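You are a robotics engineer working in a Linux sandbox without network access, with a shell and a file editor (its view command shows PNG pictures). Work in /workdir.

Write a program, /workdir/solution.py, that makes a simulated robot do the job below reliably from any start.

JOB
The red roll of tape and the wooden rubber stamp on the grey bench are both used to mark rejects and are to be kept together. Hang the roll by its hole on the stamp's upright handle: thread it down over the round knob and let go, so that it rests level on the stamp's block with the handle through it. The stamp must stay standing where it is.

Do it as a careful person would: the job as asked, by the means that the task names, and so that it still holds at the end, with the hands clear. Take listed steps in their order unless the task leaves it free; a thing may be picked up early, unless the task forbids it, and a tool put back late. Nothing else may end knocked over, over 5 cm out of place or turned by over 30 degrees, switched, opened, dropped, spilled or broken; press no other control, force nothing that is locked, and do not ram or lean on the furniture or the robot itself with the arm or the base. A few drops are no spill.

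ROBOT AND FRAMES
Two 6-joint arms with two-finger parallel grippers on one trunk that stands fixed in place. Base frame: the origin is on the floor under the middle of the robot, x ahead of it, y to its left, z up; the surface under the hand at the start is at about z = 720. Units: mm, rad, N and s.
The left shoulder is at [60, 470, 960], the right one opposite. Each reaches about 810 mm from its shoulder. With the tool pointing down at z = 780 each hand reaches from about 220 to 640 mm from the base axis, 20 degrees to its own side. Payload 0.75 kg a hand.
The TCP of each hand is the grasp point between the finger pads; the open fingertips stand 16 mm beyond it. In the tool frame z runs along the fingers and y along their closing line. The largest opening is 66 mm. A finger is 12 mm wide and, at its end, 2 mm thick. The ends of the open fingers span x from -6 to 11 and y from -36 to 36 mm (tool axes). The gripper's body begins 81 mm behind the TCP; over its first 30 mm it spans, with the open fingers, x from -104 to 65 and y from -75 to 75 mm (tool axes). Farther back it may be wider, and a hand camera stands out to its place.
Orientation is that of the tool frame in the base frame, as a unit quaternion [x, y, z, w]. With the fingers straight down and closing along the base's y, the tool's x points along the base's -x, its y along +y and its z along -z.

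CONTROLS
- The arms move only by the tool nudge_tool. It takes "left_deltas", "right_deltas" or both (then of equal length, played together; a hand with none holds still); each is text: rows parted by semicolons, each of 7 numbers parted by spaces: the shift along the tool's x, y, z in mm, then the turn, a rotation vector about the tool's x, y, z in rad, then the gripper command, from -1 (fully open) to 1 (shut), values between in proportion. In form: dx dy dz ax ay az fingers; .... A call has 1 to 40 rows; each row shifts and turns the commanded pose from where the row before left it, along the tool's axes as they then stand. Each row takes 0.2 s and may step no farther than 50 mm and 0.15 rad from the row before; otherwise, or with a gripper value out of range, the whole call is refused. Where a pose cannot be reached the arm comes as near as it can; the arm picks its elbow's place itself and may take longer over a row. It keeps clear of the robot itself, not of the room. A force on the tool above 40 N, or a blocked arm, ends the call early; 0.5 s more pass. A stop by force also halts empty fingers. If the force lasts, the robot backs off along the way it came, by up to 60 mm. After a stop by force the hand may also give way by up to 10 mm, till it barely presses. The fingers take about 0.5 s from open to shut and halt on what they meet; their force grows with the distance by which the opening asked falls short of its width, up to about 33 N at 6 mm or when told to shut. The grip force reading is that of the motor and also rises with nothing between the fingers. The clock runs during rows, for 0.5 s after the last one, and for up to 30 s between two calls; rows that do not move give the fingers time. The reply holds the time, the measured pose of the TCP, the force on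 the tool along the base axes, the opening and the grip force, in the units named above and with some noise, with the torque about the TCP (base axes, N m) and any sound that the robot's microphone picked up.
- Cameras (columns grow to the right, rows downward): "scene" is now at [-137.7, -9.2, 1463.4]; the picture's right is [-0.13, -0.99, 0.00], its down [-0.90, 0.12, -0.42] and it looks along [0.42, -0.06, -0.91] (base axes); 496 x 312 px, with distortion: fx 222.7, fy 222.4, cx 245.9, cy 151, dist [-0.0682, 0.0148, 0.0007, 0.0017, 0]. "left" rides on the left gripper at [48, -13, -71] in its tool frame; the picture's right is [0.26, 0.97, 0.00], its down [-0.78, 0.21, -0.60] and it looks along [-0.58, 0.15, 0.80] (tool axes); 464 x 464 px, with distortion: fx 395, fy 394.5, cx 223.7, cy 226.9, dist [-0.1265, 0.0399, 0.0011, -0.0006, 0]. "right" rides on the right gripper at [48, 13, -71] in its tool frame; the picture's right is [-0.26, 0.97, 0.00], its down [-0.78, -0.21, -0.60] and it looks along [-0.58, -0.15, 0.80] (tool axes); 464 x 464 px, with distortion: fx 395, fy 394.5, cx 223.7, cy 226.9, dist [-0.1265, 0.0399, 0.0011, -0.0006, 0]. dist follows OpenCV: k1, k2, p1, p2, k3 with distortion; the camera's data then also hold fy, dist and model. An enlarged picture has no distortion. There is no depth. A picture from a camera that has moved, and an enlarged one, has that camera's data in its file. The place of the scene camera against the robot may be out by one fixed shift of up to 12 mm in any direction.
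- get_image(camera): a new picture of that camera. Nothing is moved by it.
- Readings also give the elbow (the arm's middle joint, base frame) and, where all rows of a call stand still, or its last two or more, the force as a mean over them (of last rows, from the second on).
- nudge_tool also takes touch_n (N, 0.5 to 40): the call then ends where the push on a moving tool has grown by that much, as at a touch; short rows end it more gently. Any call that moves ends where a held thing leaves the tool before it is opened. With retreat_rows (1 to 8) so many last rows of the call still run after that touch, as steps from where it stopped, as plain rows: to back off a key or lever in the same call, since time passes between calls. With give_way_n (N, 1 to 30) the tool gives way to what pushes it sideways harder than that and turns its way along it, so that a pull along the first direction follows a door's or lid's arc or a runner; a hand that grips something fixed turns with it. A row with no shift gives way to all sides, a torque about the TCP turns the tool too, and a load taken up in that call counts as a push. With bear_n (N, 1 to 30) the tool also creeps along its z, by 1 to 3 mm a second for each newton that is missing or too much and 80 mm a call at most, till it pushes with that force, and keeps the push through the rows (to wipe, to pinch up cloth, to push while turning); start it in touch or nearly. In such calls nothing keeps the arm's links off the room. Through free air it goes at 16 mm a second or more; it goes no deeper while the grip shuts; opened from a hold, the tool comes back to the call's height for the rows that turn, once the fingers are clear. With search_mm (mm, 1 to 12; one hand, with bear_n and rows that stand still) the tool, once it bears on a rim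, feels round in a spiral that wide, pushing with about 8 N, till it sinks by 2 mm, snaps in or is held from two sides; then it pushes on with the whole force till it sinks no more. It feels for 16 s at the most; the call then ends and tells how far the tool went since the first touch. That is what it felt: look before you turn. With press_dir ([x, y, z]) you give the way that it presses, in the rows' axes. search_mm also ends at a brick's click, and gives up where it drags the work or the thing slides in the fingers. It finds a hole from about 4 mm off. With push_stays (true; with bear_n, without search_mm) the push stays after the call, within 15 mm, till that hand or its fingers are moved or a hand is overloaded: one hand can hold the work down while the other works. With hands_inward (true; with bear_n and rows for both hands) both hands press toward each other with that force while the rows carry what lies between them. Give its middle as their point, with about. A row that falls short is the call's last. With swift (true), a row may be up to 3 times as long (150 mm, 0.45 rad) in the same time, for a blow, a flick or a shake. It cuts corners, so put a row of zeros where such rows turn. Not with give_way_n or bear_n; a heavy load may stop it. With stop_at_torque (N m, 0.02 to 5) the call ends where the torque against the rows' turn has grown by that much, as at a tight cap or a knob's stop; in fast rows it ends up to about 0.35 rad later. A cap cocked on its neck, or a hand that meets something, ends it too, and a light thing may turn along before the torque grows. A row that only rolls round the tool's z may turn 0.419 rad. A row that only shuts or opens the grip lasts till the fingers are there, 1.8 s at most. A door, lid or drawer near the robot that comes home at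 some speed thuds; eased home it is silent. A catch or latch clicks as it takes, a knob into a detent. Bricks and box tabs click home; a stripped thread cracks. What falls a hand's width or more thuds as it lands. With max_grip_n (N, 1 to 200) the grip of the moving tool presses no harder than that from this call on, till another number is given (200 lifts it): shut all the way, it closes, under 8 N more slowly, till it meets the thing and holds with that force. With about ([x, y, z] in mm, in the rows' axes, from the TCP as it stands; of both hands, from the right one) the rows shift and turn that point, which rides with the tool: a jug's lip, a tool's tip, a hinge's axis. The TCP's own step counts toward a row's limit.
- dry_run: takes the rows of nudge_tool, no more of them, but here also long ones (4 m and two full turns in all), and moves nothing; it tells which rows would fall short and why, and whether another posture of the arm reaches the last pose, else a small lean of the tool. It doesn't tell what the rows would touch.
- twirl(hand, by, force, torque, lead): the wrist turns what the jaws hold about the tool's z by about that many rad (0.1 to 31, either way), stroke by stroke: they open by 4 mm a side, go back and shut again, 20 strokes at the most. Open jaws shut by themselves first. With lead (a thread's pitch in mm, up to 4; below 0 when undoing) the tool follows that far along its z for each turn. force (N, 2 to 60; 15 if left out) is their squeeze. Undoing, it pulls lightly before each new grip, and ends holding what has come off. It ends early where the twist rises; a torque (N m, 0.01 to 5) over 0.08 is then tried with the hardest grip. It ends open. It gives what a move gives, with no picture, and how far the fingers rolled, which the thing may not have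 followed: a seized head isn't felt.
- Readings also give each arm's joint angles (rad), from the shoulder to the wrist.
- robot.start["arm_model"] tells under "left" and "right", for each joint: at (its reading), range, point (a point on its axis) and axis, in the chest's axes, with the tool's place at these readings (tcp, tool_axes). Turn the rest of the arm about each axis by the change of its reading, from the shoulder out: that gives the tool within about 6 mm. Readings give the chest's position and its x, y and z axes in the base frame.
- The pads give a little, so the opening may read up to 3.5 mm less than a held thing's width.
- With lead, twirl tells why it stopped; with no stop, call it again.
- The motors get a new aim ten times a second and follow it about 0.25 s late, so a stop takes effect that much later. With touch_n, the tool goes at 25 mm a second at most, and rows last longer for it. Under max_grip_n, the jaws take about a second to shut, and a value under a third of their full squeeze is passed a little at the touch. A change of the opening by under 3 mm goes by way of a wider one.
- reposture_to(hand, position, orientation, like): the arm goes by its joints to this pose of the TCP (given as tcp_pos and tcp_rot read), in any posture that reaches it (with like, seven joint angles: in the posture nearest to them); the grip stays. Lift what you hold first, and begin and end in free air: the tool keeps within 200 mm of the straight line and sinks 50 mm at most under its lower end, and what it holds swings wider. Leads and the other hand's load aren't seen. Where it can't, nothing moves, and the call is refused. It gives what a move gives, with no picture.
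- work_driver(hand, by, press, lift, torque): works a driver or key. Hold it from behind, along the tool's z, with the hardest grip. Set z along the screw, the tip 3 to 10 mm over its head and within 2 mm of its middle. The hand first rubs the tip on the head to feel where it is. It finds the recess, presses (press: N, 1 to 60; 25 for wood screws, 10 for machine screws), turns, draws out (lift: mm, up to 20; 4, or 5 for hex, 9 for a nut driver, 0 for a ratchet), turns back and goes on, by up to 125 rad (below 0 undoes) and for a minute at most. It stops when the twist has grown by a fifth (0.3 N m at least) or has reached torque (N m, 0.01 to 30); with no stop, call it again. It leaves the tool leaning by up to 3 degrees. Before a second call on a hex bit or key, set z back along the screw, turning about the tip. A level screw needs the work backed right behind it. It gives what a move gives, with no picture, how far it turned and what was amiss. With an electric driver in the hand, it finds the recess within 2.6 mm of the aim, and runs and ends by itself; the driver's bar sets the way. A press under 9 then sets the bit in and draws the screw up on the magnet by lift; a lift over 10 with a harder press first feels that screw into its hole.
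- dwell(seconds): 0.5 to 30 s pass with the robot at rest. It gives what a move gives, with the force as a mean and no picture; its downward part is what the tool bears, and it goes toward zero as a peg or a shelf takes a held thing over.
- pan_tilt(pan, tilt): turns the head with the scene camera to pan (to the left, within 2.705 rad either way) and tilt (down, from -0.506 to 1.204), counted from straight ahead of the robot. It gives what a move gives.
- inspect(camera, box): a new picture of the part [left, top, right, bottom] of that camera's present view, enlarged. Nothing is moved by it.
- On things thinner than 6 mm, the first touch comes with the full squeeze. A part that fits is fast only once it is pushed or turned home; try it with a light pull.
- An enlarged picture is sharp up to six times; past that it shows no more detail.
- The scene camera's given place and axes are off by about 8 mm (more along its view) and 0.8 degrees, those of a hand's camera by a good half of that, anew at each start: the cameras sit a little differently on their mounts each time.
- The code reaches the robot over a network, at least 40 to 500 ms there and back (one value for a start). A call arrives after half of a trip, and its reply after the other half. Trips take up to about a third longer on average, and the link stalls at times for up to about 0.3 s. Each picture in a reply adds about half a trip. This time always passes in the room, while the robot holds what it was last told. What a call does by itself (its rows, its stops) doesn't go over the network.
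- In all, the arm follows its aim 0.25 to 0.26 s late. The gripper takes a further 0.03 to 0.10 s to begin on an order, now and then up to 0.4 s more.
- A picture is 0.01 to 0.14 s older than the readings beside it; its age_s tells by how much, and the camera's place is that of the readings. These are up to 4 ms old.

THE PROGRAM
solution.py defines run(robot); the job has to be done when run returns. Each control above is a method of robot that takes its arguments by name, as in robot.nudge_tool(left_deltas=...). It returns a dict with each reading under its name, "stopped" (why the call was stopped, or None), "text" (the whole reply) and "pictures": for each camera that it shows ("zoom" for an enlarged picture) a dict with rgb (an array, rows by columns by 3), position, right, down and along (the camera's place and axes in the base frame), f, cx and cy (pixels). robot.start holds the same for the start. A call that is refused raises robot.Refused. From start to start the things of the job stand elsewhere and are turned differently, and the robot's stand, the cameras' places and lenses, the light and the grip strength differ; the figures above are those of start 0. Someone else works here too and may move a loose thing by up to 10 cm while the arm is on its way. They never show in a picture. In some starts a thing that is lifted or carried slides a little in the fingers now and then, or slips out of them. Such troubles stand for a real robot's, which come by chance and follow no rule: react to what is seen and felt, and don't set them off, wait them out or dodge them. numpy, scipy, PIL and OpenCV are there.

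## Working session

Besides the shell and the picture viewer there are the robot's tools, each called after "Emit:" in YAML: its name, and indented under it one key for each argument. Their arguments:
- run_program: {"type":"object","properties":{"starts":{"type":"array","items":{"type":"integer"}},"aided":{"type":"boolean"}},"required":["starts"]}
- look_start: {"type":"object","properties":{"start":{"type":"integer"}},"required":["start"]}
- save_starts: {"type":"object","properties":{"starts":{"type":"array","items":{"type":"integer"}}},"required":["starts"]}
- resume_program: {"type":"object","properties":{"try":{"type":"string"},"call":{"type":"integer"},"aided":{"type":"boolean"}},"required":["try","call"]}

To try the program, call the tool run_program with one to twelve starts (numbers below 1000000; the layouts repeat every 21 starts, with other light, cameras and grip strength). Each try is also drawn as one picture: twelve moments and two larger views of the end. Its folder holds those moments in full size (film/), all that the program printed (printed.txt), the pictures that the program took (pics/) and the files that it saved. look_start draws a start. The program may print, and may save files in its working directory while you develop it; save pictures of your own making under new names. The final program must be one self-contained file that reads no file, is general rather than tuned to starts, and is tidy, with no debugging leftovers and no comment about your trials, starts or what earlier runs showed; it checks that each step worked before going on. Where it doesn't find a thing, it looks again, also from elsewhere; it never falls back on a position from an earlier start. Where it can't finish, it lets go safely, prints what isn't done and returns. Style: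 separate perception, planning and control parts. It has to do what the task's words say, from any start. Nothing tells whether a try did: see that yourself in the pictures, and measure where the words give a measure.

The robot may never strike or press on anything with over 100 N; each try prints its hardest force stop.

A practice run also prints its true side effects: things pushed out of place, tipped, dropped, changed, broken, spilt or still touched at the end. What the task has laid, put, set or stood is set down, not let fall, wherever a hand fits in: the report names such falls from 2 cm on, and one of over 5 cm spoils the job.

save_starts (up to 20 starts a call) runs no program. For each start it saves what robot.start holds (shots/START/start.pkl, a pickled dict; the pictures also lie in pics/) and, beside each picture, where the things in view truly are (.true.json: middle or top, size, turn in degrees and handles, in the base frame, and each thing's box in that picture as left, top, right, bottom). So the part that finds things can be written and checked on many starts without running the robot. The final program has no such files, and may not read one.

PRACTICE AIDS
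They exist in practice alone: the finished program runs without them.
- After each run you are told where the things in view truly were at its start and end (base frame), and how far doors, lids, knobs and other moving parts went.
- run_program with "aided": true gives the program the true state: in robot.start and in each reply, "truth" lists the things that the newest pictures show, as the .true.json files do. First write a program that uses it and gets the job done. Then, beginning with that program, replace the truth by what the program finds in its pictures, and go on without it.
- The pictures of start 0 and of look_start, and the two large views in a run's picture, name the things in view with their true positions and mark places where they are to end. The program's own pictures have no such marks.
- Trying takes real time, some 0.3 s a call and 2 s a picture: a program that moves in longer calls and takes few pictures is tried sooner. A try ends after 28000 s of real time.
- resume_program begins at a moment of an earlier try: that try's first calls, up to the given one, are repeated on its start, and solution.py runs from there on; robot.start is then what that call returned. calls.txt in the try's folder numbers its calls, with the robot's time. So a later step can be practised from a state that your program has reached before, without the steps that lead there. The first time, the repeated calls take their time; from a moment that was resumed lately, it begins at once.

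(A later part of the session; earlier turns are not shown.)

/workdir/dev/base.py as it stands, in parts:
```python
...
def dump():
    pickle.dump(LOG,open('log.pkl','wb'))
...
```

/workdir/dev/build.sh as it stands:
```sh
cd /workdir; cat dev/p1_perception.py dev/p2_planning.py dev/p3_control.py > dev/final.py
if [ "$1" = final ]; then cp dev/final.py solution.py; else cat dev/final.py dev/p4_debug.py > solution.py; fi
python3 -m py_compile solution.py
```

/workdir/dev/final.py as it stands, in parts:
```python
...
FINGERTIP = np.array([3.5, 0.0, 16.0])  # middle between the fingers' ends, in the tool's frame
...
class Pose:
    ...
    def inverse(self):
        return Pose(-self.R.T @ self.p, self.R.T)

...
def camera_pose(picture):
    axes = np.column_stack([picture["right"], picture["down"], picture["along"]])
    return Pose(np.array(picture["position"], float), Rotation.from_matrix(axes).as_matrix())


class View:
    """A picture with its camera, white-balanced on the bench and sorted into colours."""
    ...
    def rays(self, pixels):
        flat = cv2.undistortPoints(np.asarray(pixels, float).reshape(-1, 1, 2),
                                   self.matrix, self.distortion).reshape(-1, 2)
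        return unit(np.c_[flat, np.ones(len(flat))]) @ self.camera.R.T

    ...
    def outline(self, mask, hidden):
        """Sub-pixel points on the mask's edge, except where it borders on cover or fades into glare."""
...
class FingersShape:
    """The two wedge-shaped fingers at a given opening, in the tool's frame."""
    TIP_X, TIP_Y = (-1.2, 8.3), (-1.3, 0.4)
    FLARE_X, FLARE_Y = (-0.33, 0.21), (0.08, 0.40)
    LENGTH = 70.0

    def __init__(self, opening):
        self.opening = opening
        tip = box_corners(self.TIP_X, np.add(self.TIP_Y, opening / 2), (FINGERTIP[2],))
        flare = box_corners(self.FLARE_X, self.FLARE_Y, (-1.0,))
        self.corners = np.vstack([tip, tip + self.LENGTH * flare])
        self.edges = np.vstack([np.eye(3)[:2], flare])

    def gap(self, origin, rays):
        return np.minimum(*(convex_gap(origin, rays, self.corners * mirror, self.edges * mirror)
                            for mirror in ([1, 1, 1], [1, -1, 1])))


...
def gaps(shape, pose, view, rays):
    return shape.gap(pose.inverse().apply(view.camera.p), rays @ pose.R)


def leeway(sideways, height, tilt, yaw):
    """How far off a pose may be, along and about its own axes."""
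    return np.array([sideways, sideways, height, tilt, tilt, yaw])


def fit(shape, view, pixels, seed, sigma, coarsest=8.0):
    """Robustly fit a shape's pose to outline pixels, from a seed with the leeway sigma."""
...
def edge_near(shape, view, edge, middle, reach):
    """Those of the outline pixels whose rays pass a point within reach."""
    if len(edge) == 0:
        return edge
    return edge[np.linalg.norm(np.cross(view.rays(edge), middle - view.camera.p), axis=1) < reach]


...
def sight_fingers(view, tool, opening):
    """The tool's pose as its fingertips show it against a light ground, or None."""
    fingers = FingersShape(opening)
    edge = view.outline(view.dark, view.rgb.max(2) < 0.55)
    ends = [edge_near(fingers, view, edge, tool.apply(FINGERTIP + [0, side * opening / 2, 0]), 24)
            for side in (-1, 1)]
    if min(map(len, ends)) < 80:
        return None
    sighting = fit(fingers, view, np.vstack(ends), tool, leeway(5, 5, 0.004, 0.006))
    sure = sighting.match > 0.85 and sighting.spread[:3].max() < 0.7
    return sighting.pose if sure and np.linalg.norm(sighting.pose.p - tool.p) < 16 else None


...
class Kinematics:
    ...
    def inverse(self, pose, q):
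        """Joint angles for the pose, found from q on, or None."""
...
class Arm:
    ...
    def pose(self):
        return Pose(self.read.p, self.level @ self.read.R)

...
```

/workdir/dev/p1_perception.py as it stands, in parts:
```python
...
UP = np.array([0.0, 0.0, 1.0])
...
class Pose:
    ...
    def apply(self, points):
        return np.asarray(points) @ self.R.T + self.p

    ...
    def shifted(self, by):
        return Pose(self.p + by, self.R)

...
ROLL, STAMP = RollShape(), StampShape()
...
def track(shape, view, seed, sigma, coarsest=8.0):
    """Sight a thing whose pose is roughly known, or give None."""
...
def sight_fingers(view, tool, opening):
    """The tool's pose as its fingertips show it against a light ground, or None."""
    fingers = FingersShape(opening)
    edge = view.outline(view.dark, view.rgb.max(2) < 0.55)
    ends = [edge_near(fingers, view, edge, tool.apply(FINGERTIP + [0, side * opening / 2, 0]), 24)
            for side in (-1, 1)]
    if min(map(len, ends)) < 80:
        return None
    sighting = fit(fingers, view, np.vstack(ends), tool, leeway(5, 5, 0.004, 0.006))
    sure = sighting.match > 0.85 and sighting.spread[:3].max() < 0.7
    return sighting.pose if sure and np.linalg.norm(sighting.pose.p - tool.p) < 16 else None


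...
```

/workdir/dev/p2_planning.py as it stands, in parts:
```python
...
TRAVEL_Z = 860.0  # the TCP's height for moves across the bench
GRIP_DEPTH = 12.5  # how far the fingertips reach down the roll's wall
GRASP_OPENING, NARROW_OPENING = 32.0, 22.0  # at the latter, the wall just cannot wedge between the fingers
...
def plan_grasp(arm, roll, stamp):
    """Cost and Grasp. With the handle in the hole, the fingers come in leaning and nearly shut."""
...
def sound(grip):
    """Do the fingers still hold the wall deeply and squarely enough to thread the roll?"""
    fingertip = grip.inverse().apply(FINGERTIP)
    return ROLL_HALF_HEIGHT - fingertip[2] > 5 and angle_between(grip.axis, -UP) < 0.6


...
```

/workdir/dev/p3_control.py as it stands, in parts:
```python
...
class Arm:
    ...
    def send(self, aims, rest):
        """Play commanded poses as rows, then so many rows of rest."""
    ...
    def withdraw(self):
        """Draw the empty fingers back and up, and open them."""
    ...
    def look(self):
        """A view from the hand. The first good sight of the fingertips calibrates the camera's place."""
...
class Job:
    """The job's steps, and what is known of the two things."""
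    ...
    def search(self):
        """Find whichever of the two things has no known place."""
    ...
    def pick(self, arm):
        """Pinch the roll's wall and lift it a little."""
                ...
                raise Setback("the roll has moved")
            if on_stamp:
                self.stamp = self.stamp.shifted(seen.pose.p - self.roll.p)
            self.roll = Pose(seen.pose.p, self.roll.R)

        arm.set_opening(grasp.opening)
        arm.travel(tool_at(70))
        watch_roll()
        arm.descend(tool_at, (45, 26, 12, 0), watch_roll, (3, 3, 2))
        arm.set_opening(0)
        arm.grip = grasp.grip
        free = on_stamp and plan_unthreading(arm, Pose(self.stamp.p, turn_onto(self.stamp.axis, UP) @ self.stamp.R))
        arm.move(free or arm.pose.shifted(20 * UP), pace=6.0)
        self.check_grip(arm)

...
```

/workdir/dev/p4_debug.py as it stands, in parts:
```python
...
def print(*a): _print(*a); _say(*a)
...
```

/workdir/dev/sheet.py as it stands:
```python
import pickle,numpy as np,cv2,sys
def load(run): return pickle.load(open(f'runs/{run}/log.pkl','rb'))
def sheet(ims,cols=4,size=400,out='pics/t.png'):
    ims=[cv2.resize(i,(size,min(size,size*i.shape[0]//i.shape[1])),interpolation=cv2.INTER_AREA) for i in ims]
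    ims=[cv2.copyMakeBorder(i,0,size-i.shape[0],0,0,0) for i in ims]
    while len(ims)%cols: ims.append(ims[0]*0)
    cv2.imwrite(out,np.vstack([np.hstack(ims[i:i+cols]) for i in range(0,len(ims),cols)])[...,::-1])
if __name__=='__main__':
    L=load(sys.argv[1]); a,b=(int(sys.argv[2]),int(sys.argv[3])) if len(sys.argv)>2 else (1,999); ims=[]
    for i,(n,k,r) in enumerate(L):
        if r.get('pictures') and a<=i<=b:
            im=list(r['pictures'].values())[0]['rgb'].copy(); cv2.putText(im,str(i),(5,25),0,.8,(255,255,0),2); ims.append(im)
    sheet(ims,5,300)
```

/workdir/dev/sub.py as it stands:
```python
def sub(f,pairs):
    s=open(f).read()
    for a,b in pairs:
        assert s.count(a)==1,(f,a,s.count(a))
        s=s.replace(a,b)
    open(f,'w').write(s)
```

```bash
cd /workdir; for f in p1_perception p2_planning p3_control; do cp dev/$f.py dev/${f}_v4.bak; done
PYTHONPATH=dev python3 - <<'EOF'
from sub import sub
sub('dev/p1_perception.py',[
("TIP_X, TIP_Y = (-1.2, 8.3), (-1.3, 0.4)","TIP_X, TIP_Y = (-1.5, 8.5), (0.15, 1.9)"),
("FLARE_X, FLARE_Y = (-0.33, 0.21), (0.08, 0.40)","FLARE_X, FLARE_Y = (-0.33, 0.21), (0.09, 0.41)"),
("tool, leeway(5, 5, 0.004, 0.006))","tool, leeway(6, 6, 0.005, 0.006))"),
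("np.linalg.norm(sighting.pose.p - tool.p) < 16","np.linalg.norm(sighting.pose.p - tool.p) < 25"),
])
EOF
sh dev/build.sh
cat > dev/fall.py <<'EOF'
import sys,glob,os; sys.path.insert(0,'dev')
from sheet import *; from final import *
import final
np.set_printoptions(precision=1,suppress=True,linewidth=200)
for d in sorted(glob.glob('runs/'+sys.argv[1]+'_*')):
    run=os.path.basename(d); L=load(run); S=L[0][2]; op={}; out={'left':[],'right':[]}
    for i,(n,k,r) in enumerate(L[:60]):
        for side in ('left','right'):
            if side+'_grip_width' in r: op[side]=r[side+'_grip_width']
        for side in (('left','right') if i==0 else [k['camera']] if n=='get_image' else []):
            if side=='scene' or op[side]<27: continue
            rd=Pose(np.array(S[side+'_tcp_pos']),Rotation.from_quat(S[side+'_tcp_rot']).as_matrix()); mount=rd.inverse()@camera_pose(S['pictures'][side])
            v=View(r['pictures'][side],mount); s=sight_fingers(v,Pose(np.zeros(3),np.eye(3)),op[side])
            out[side].append((i,op[side],s and s.p))
    for side,o in out.items():
        g=np.array([x[2] for x in o if x[2] is not None])
        if len(g): m=np.median(g,0); print(run,side[0],m,' '.join(f"{i}@{w:.0f}:"+('--' if p is None else f'{np.linalg.norm(p-m):.1f}') for i,w,p in o[:9]))
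        else: print(run,side[0],'none',len(o))
EOF
python3 dev/fall.py '01[46]'
```

```text
014_start1 l [-0.8  2.6  1.2] 0@66:0.0
014_start1 r [-2.9 -1.7  1.7] 0@66:-- 7@66:0.5 11@32:0.0 13@32:0.0 15@32:0.0 17@32:0.0 19@32:-- 51@66:0.8
014_start2 l [-8.4  0.2  1.8] 0@66:0.0 7@66:0.0 11@32:-- 13@32:-- 15@32:-- 17@32:-- 19@32:-- 21@32:-- 23@32:--
014_start2 r none 1
014_start3 l [-1.6 -3.2  5.8] 0@66:-- 42@66:1.2 46@32:0.0 48@32:0.1 50@32:0.0 52@32:-- 54@32:--
014_start3 r [-3.8 -2.   2.6] 0@67:-- 10@67:0.6 14@32:0.6 16@32:-- 18@32:-- 20@32:-- 22@32:--
014_start5 l [-1.6 -1.4 -0.2] 0@66:-- 7@66:0.7 48@66:0.6 49@66:-- 53@32:0.0 55@32:0.1 57@32:0.1 59@32:0.1
014_start5 r [1.7 1.9 1.4] 0@66:-- 10@66:0.5 16@66:-- 20@32:0.5 22@32:-- 24@32:-- 26@32:-- 28@32:--
014_start6 l [2.3 0.4 0. ] 0@66:0.0 7@66:0.0 11@32:0.6 13@32:0.7 58@66:0.1
014_start6 r [-1.6  0.5  0.3] 0@66:-- 26@66:0.5 30@32:0.0 32@32:0.0 34@32:0.0 36@32:0.1 38@32:--
014_start7 l none 1
014_start7 r [ 3.  -1.5 -3.3] 0@66:-- 7@66:0.3 11@32:0.4 13@32:0.1 15@32:0.0 17@32:0.1 19@32:-- 51@66:0.1
014_start8 l [-1.8 -3.2  7.5] 0@66:-- 42@66:0.2 46@32:0.1 48@32:0.2 50@32:0.0 52@32:0.0 54@32:--
014_start8 r [-0.5  2.5 -3. ] 0@66:-- 10@66:-- 14@32:0.0 16@32:0.1 18@32:0.1 20@32:-- 22@32:--
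016_start10 l [-4.6  1.8  3.5] 0@66:0.0
016_start10 r [10.5  7.1 -7. ] 0@66:-- 7@66:0.4 11@32:0.0 13@32:0.0 15@32:0.0 17@32:0.0 19@32:0.1 53@66:0.8
016_start11 l [ 3.8 -4.2 -4.3] 0@66:0.5 42@66:0.5 46@32:0.1 48@32:0.1 50@32:0.0 52@32:0.0 54@32:--
016_start11 r [-5.7 -2.2  9.5] 0@66:0.7 10@66:0.6 14@32:0.2 16@32:0.1 18@32:0.2 20@32:0.1 22@32:--
016_start12 l none 1
016_start12 r [-8.1 -2.4  4.4] 0@66:-- 7@66:-- 11@32:0.6 13@32:-- 23@66:0.2 27@32:-- 29@32:1.1 31@32:0.2 33@32:--
016_start13 l [-3.3  3.6 11.4] 0@66:0.0
016_start13 r [3.3 2.2 1.6] 0@66:-- 7@66:2.2 11@32:0.1 13@32:0.1 15@32:0.2 17@32:0.0 19@32:-- 21@32:0.1 23@32:0.0
016_start14 l [-5.7  1.1  6.2] 0@66:0.0
016_start14 r [-4.9 -1.8  1. ] 0@66:-- 7@66:0.0 11@32:1.8 21@66:-- 25@32:0.0 27@32:-- 29@32:-- 31@32:-- 33@32:--
016_start16 l [ 2.2  2.7 -3.1] 0@66:0.0
016_start16 r [ 0.6 -3.8  4. ] 0@66:0.5 7@66:0.5 11@32:2.0 13@32:1.2 15@32:0.5 17@32:-- 19@32:-- 51@66:0.6
016_start17 l [-2.4  2.7  4.8] 0@66:0.0 48@66:0.0 52@32:0.2 54@32:0.2 56@32:-- 58@32:--
016_start17 r [-7.5 -3.4  4.3] 0@66:-- 10@66:0.6 14@32:0.1 16@32:0.5 18@32:0.3 20@32:-- 22@32:-- 24@32:0.1 26@32:0.4
016_start18 l [-2.7  6.   9.4] 0@66:0.5 7@66:0.4 12@32:0.4 14@32:1.0 16@32:-- 18@32:-- 20@32:--
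016_start18 r none 1
016_start20 l [-7.  -1.2  9.4] 0@66:-- 42@66:2.0 46@32:0.0 48@32:-- 50@32:0.0 52@32:-- 54@32:--
016_start20 r [-2.3 -2.3 -7.2] 0@66:-- 10@66:0.7 14@32:0.7 16@32:-- 18@32:-- 20@32:-- 22@32:--
016_start9 l [0.8 1.2 0.7] 0@66:0.1 42@66:0.1 46@32:0.1 48@32:-- 50@32:0.2 52@32:-- 54@32:--
016_start9 r [-4.4 -1.1  1.8] 0@66:-- 10@66:0.4 14@32:0.0 16@32:0.0 18@32:0.0 20@32:0.2 22@32:--
```

```bash
cd /workdir; cat > dev/fall2.py <<'EOF'
import sys,glob,os; sys.path.insert(0,'dev')
from sheet import *; from final import *
import final
np.set_printoptions(precision=1,suppress=True,linewidth=200)
rows=[]
for d in sorted(glob.glob('runs/01[46]_*')):
    run=os.path.basename(d); L=load(run); S=L[0][2]; op={}; out={'left':[],'right':[]}
    for i,(n,k,r) in enumerate(L[:60]):
        for side in ('left','right'):
            if side+'_grip_width' in r: op[side]=r[side+'_grip_width']
        for side in (('left','right') if i==0 else [k['camera']] if n=='get_image' else []):
            if side=='scene' or op[side]<27: continue
            rd=Pose(np.array(S[side+'_tcp_pos']),Rotation.from_quat(S[side+'_tcp_rot']).as_matrix()); mount=rd.inverse()@camera_pose(S['pictures'][side])
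            v=View(r['pictures'][side],mount); tool=Pose(np.zeros(3),np.eye(3)); o=op[side]
            fingers=FingersShape(o); edge=v.outline(v.dark,v.rgb.max(2)<0.55)
            ends=[edge_near(fingers,v,edge,FINGERTIP+[0,s*o/2,0],24) for s in (-1,1)]
            if min(map(len,ends))<20: out[side].append((run,side,i,o,None,0,list(map(len,ends)),[0,0],9)); continue
            s=fit(fingers,v,np.vstack(ends),tool,leeway(6,6,.005,.006))
            inl=[int((np.abs(gaps(fingers,s.pose,v,v.rays(e)))<0.3).sum()) for e in ends]
            out[side].append((run,side,i,o,s.pose.p,s.match,list(map(len,ends)),inl,s.spread[:3].max()))
    for side,o in out.items():
        g=[x[4] for x in o if x[5]>.85 and x[8]<.7 and min(x[6])>=80]
        if len(g)>1:
            m=np.median(g,0)
            for x in o: rows.append(x+(np.nan if x[4] is None else np.linalg.norm(x[4]-m),))
pickle.dump(rows,open('dev/fall2.pkl','wb'))
for x in rows:
    if not(x[5]>.85 and x[8]<.7 and min(x[6])>=80) and (x[3]>60 or x[9]>1.5) or x[9]>1.5: print(x[0],x[1][0],x[2],x[3],'m%.2f'%x[5],x[6],x[7],'sd%.2f'%x[8],'err%.1f'%x[9])
EOF
python3 dev/fall2.py
```

```text
014_start1 r 0 66.1 m0.30 [314, 435] [19, 182] sd0.75 err7.3
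014_start2 l 19 31.8 m0.45 [195, 184] [45, 126] sd1.62 err2.0
014_start2 l 31 32.0 m0.38 [192, 200] [37, 113] sd1.85 err2.0
014_start3 l 0 66.1 m0.75 [271, 213] [164, 189] sd0.25 err1.1
014_start3 r 0 66.6 m0.53 [192, 304] [54, 199] sd0.33 err2.3
014_start3 r 22 31.8 m0.61 [218, 141] [152, 66] sd1.75 err2.1
014_start5 l 0 65.9 m0.82 [249, 208] [177, 183] sd0.23 err0.6
014_start5 l 49 65.9 m0.85 [209, 210] [185, 171] sd0.22 err0.6
014_start5 r 0 66.2 m0.34 [326, 502] [114, 124] sd0.47 err2.4
014_start5 r 16 66.2 m0.59 [218, 344] [206, 119] sd0.26 err0.5
014_start6 r 0 66.0 m0.49 [240, 375] [72, 209] sd0.42 err0.2
014_start7 r 0 66.2 m0.40 [370, 550] [108, 214] sd0.39 err0.7
014_start8 l 0 66.1 m0.72 [370, 225] [198, 221] sd0.27 err0.2
014_start8 r 0 66.1 m0.28 [443, 719] [73, 117] sd0.43 err0.8
014_start8 r 10 66.1 m0.68 [186, 353] [185, 176] sd0.24 err0.8
016_start10 r 0 66.2 m0.15 [313, 498] [81, 15] sd0.79 err23.9
016_start12 r 0 66.1 m0.31 [303, 300] [63, 66] sd0.51 err5.3
016_start12 r 7 66.1 m0.72 [183, 334] [168, 207] sd0.27 err0.1
016_start13 r 0 65.7 m0.73 [299, 248] [177, 220] sd0.25 err2.2
016_start13 r 7 65.7 m0.91 [209, 260] [209, 221] sd0.22 err2.2
016_start13 r 19 32.3 m0.73 [217, 207] [217, 87] sd1.58 err2.8
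016_start13 r 25 32.3 m0.61 [221, 222] [196, 74] sd2.04 err3.7
016_start13 r 57 65.9 m0.88 [265, 221] [209, 221] sd0.23 err1.8
016_start14 r 0 65.9 m0.16 [367, 648] [29, 56] sd0.58 err3.5
016_start14 r 11 32.3 m0.87 [202, 201] [150, 201] sd0.44 err1.8
016_start14 r 21 66.0 m0.79 [188, 292] [170, 210] sd0.25 err0.2
016_start16 r 11 31.9 m0.87 [190, 247] [190, 179] sd0.52 err2.0
016_start17 r 0 66.0 m0.78 [219, 245] [145, 212] sd0.27 err0.7
016_start20 l 0 66.1 m0.62 [424, 196] [170, 196] sd0.30 err1.9
016_start20 l 42 66.1 m0.99 [197, 197] [196, 197] sd0.23 err2.0
016_start20 l 54 32.0 m0.75 [179, 186] [88, 183] sd1.75 err3.2
016_start20 r 0 65.7 m0.22 [402, 670] [43, 183] sd0.75 err6.3
016_start9 l 54 31.9 m0.77 [151, 187] [90, 170] sd1.75 err1.8
016_start9 r 0 66.2 m0.62 [314, 283] [148, 208] sd0.30 err0.3
```

```bash
cd /workdir; PYTHONPATH=dev python3 - <<'EOF'
from sub import sub
sub('dev/p1_perception.py',[
("""    sure = sighting.match > 0.85 and sighting.spread[:3].max() < 0.7
""","""    on_model = [(np.abs(gaps(fingers, sighting.pose, view, view.rays(end))) < 0.3).sum() for end in ends]
    sure = min(on_model) > 130 and sighting.spread[:3].max() < 0.7
"""),
("    if min(map(len, ends)) < 80:","    if min(map(len, ends)) < 130:"),
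])
sub('dev/p2_planning.py',[
("GRIP_DEPTH = 12.5 ","GRIP_DEPTH = 14.0 "),
("ROLL_HALF_HEIGHT - fingertip[2] > 5 and","ROLL_HALF_HEIGHT - fingertip[2] > 7 and"),
])
sub('dev/p3_control.py',[
("watch_roll, (3, 3, 2))","watch_roll, (3, 3, 4))"),
])
EOF
sh dev/build.sh
cat >> solution.py <<'EOF'

def _touch(robot):
    job=Job(robot); job.search()
    arm=min(job.arms,key=lambda a:plan_grasp(a,job.roll,job.stamp)[0])
    so=arm.set_opening
    def hook(w):
        if w==0:
            for k in range(12):
                seen=track(ROLL,arm.look(),job.roll,leeway(2,1,0.005,0.1)); r=robot.dwell(seconds=0.5)
                tip=seen.pose.inverse().apply(arm.pose.apply(FINGERTIP)) if seen else None
                print('depth',None if tip is None else round(9-tip[2],1),'z',arm.pose.p[2].round(1),'aim',arm.aim.p[2].round(1),'F',r[arm.side+'_contact_force'])
                if r[arm.side+'_contact_force'][2]>16: break
                arm.send([arm.aim.shifted(-1.5*UP)],2)
            arm.withdraw(); raise SystemExit
        so(w)
    arm.set_opening=hook
    for _ in range(3):
        try: job.pick(arm)
        except Setback as e: print(e); job.search()
        except SystemExit: return
_run=_touch
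EOF
```

```text
(no output)
```

Emit:
run_program:
  starts: [12,10,8]
  aided: true

```text
start 12: the program ran to its end; ended at 60 s after 44 calls; force stops 0; side effects: none; picture: runs/017_start12/film.png
truly, at the start (base frame, mm): roll of marking tape middle [267.0, -228.0, 729.0], turned -167.0 degrees; rubber stamp middle [330.0, 3.0, 759.0], turned 143.0 degrees; small white cup middle [454.0, 0.0, 759.0], turned -90.0 degrees; lid middle [554.0, 160.0, 930.0], turned -70.0 degrees; battery pack middle [494.0, -100.0, 731.0], turned -80.0 degrees; water bottle middle [554.0, 160.0, 826.0], turned -70.0 degrees; test button middle [442.0, -390.0, 772.0], slid to -0.0 (shut 0.0, open 4.0); flash button middle [442.0, -440.0, 772.0], slid to -0.0 (shut 0.0, open 4.0); circuit board middle [454.0, -220.0, 729.0], turned -86.0 degrees; battery pack middle [624.0, -35.0, 731.0], turned -95.0 degrees; aluminium plate middle [444.0, 270.0, 721.0], turned -96.0 degrees; hex key middle [529.0, -260.0, 722.0], turned -85.0 degrees; tester lid middle [578.0, -470.0, 800.0], turned to -0.0 degrees (shut 0.0, open 100.0); tester lid clamp middle [521.0, -568.0, 817.0], turned to 90.0 degrees (shut 0.0, open 90.0); sprung pin bed middle [580.0, -470.0, 768.0], slid to -0.0 (shut 0.0, open 1.0); aluminium plate middle [544.0, 290.0, 721.0], turned -82.0 degrees
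truly, at the end (base frame, mm): roll of marking tape middle [267.0, -228.0, 729.0], turned -167.0 degrees; rubber stamp middle [330.0, 3.0, 759.0], turned 143.0 degrees; circuit board middle [454.0, -220.0, 729.0], turned -86.0 degrees; test button middle [442.0, -390.0, 772.0], slid to -0.0 (shut 0.0, open 4.0); flash button middle [442.0, -440.0, 772.0], slid to -0.0 (shut 0.0, open 4.0); hex key middle [529.0, -260.0, 722.0], turned -85.0 degrees; inspect button middle [500.0, 420.0, 787.0], slid to -0.0 (shut 0.0, open 4.0); battery pack middle [494.0, -100.0, 731.0], turned -80.0 degrees; engrave button middle [500.0, 500.0, 787.0], slid to -0.0 (shut 0.0, open 4.0); small white cup middle [454.0, 0.0, 759.0], turned -90.0 degrees; aluminium plate middle [444.0, 270.0, 721.0], turned -96.0 degrees; lid middle [554.0, 160.0, 930.0], turned -70.0 degrees; reset button middle [580.0, 395.0, 787.0], slid to -0.0 (shut 0.0, open 4.0); main switch middle [500.0, 600.0, 791.0], turned to 0.0 degrees (shut 0.0, open 90.0); aluminium plate middle [544.0, 290.0, 721.0], turned -82.0 degrees; water bottle middle [554.0, 160.0, 826.0], turned -70.0 degrees
truly, parts that move: test button slides from 0 (shut) to 4 (open) mm: -0 at the start, -0 to -0 on the way, -0 at the end; flash button slides from 0 (shut) to 4 (open) mm: -0 at the start, -0 to -0 on the way, -0 at the end; tester lid turns from 0 (shut) to 100 (open) degrees: -0 at the start, -0 to -0 on the way, -0 at the end; tester lid clamp turns from 0 (shut) to 90 (open) degrees: 90 at the start, 90 to 90 on the way, 90 at the end; sprung pin bed slides from 0 (shut) to 1 (open) mm: -0 at the start, -0 to -0 on the way, -0 at the end; inspect button slides from 0 (shut) to 4 (open) mm: -0 at the start, -0 to -0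 on the way, -0 at the end; engrave button slides from 0 (shut) to 4 (open) mm: -0 at the start, -0 to -0 on the way, -0 at the end; reset button slides from 0 (shut) to 4 (open) mm: -0 at the start, -0 to -0 on the way, -0 at the end
depth 13.5 z 740.5 aim 738.3 F [-2.6, -3.9, 5.0]
depth 15.3 z 739.1 aim 736.8 F [-2.3, -4.2, 6.2]
depth 16.4 z 737.7 aim 735.3 F [-2.0, -3.0, 5.7]
depth 18.2 z 735.7 aim 733.8 F [-1.5, -2.6, 6.4]
depth 18.6 z 735.5 aim 732.3 F [-0.6, -0.8, 7.2]
depth 18.7 z 735.4 aim 730.8 F [-3.8, -6.9, 15.5]
depth 18.6 z 735.4 aim 729.3 F [-7.6, -8.3, 19.1]

start 10: the program ran to its end; ended at 53 s after 41 calls; force stops 0; side effects: none; picture: runs/017_start10/film.png
truly, at the start (base frame, mm): roll of marking tape middle [329.0, -176.0, 729.0], turned 140.0 degrees; rubber stamp middle [273.0, 81.0, 759.0], turned -124.0 degrees; small white cup middle [522.0, 100.0, 759.0], turned -90.0 degrees; test button middle [492.0, -290.0, 772.0], slid to -0.0 (shut 0.0, open 4.0); flash button middle [492.0, -340.0, 772.0], slid to -0.0 (shut 0.0, open 4.0); lid middle [622.0, 260.0, 930.0], turned -70.0 degrees; battery pack middle [562.0, 0.0, 731.0], turned -80.0 degrees; circuit board middle [522.0, -120.0, 729.0], turned -86.0 degrees; water bottle middle [622.0, 260.0, 826.0], turned -70.0 degrees; tester lid middle [628.0, -370.0, 800.0], turned to -0.0 degrees (shut 0.0, open 100.0); hex key middle [597.0, -160.0, 722.0], turned -85.0 degrees; tester lid clamp middle [571.0, -468.0, 817.0], turned to 90.0 degrees (shut 0.0, open 90.0); sprung pin bed middle [630.0, -370.0, 768.0], slid to -0.0 (shut 0.0, open 1.0); aluminium plate middle [512.0, 370.0, 721.0], turned -96.0 degrees; battery pack middle [692.0, 65.0, 731.0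], turned -95.0 degrees
truly, at the end (base frame, mm): roll of marking tape middle [329.0, -176.0, 729.0], turned 140.0 degrees; rubber stamp middle [273.0, 81.0, 759.0], turned -124.0 degrees; test button middle [492.0, -290.0, 772.0], slid to -0.0 (shut 0.0, open 4.0); flash button middle [492.0, -340.0, 772.0], slid to -0.0 (shut 0.0, open 4.0); circuit board middle [522.0, -120.0, 729.0], turned -86.0 degrees; hex key middle [597.0, -160.0, 722.0], turned -85.0 degrees; lid middle [622.0, 260.0, 930.0], turned -70.0 degrees; aluminium plate middle [512.0, 370.0, 721.0], turned -96.0 degrees; battery pack middle [562.0, 0.0, 731.0], turned -80.0 degrees; water bottle middle [622.0, 260.0, 826.0], turned -70.0 degrees; tester lid middle [628.0, -370.0, 800.0], turned to -0.0 degrees (shut 0.0, open 100.0); small white cup middle [522.0, 100.0, 759.0], turned -90.0 degrees; sprung pin bed middle [630.0, -370.0, 768.0], slid to -0.0 (shut 0.0, open 1.0); reset button middle [630.0, 495.0, 787.0], slid to -0.0 (shut 0.0, open 4.0); aluminium plate middle [612.0, 390.0, 721.0], turned -82.0 degrees; main switch middle [550.0, 700.0, 791.0], turned to 0.0 degrees (shut 0.0, open 90.0)
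truly, parts that move: test button slides from 0 (shut) to 4 (open) mm: -0 at the start, -0 to -0 on the way, -0 at the end; flash button slides from 0 (shut) to 4 (open) mm: -0 at the start, -0 to -0 on the way, -0 at the end; tester lid turns from 0 (shut) to 100 (open) degrees: -0 at the start, -0 to -0 on the way, -0 at the end; tester lid clamp turns from 0 (shut) to 90 (open) degrees: 90 at the start, 90 to 90 on the way, 90 at the end; sprung pin bed slides from 0 (shut) to 1 (open) mm: -0 at the start, -0 to -0 on the way, -0 at the end; inspect button slides from 0 (shut) to 4 (open) mm: -0 at the start, -0 to -0 on the way, -0 at the end; engrave button slides from 0 (shut) to 4 (open) mm: -0 at the start, -0 to -0 on the way, -0 at the end; reset button slides from 0 (shut) to 4 (open) mm: -0 at the start, -0 to -0 on the way, -0 at the end
depth 14.7 z 742.1 aim 739.1 F [-5.2, -7.1, 5.6]
depth 15.6 z 741.2 aim 737.6 F [-3.8, -5.2, 5.9]
depth 17.0 z 739.6 aim 736.1 F [-4.3, -4.2, 5.8]
depth 18.5 z 738.3 aim 734.6 F [-4.7, -7.3, 9.5]
depth 18.5 z 738.1 aim 733.1 F [-4.5, -6.8, 12.1]
depth 18.5 z 738.1 aim 731.6 F [-6.8, -7.5, 17.8]

start 8: the program ran to its end; ended at 44 s after 41 calls; force stops 0; side effects: none; picture: runs/017_start8/film.png
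truly, at the start (base frame, mm): roll of marking tape middle [248.0, -205.0, 729.0], turned -162.0 degrees; rubber stamp middle [333.0, 123.0, 759.0], turned 61.0 degrees; lid middle [543.0, 210.0, 930.0], turned -70.0 degrees; small white cup middle [443.0, 50.0, 759.0], turned -90.0 degrees; water bottle middle [543.0, 210.0, 826.0], turned -70.0 degrees; battery pack middle [483.0, -50.0, 731.0], turned -80.0 degrees; test button middle [492.0, -340.0, 772.0], slid to -0.0 (shut 0.0, open 4.0); circuit board middle [443.0, -170.0, 729.0], turned -86.0 degrees; flash button middle [492.0, -390.0, 772.0], slid to -0.0 (shut 0.0, open 4.0); hex key middle [518.0, -210.0, 722.0], turned -85.0 degrees; battery pack middle [613.0, 15.0, 731.0], turned -95.0 degrees; aluminium plate middle [433.0, 320.0, 721.0], turned -96.0 degrees; tester lid middle [628.0, -420.0, 800.0], turned to -0.0 degrees (shut 0.0, open 100.0); tester lid clamp middle [571.0, -518.0, 817.0], turned to 90.0 degrees (shut 0.0, open 90.0); aluminium plate middle [533.0, 340.0, 721.0], turned -82.0 degrees; sprung pin bed middle [630.0, -420.0, 768.0], slid to -0.0 (shut 0.0, open 1.0)
truly, at the end (base frame, mm): roll of marking tape middle [248.0, -205.0, 729.0], turned -162.0 degrees; rubber stamp middle [333.0, 123.0, 759.0], turned 61.0 degrees; circuit board middle [443.0, -170.0, 729.0], turned -86.0 degrees; test button middle [492.0, -340.0, 772.0], slid to -0.0 (shut 0.0, open 4.0); hex key middle [518.0, -210.0, 722.0], turned -85.0 degrees; lid middle [543.0, 210.0, 930.0], turned -70.0 degrees; flash button middle [492.0, -390.0, 772.0], slid to -0.0 (shut 0.0, open 4.0); aluminium plate middle [433.0, 320.0, 721.0], turned -96.0 degrees; battery pack middle [483.0, -50.0, 731.0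], turned -80.0 degrees; inspect button middle [550.0, 470.0, 787.0], slid to -0.0 (shut 0.0, open 4.0); water bottle middle [543.0, 210.0, 826.0], turned -70.0 degrees; small white cup middle [443.0, 50.0, 759.0], turned -90.0 degrees; aluminium plate middle [533.0, 340.0, 721.0], turned -82.0 degrees; engrave button middle [550.0, 550.0, 787.0], slid to -0.0 (shut 0.0, open 4.0); reset button middle [630.0, 445.0, 787.0], slid to -0.0 (shut 0.0, open 4.0); tester lid middle [628.0, -420.0, 800.0], turned to -0.0 degrees (shut 0.0, open 100.0)
truly, parts that move: test button slides from 0 (shut) to 4 (open) mm: -0 at the start, -0 to -0 on the way, -0 at the end; flash button slides from 0 (shut) to 4 (open) mm: -0 at the start, -0 to -0 on the way, -0 at the end; tester lid turns from 0 (shut) to 100 (open) degrees: -0 at the start, -0 to -0 on the way, -0 at the end; tester lid clamp turns from 0 (shut) to 90 (open) degrees: 90 at the start, 90 to 90 on the way, 90 at the end; sprung pin bed slides from 0 (shut) to 1 (open) mm: -0 at the start, -0 to -0 on the way, -0 at the end; inspect button slides from 0 (shut) to 4 (open) mm: -0 at the start, -0 to -0 on the way, -0 at the end; engrave button slides from 0 (shut) to 4 (open) mm: -0 at the start, -0 to -0 on the way, -0 at the end; reset button slides from 0 (shut) to 4 (open) mm: -0 at the start, -0 to -0 on the way, -0 at the end
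depth 14.3 z 740.8 aim 736.8 F [-4.4, -6.1, 5.9]
depth 15.4 z 739.8 aim 735.3 F [-4.4, -6.7, 6.9]
depth 17.2 z 738.0 aim 733.8 F [-3.9, -6.0, 6.1]
depth 18.2 z 736.9 aim 732.3 F [-4.5, -4.9, 6.7]
depth 18.6 z 736.5 aim 730.8 F [-5.4, -7.6, 13.9]
depth 18.6 z 736.4 aim 729.3 F [-6.4, -8.4, 18.6]
```

```bash
cd /workdir; sh dev/build.sh
```

```text
(no output)
```

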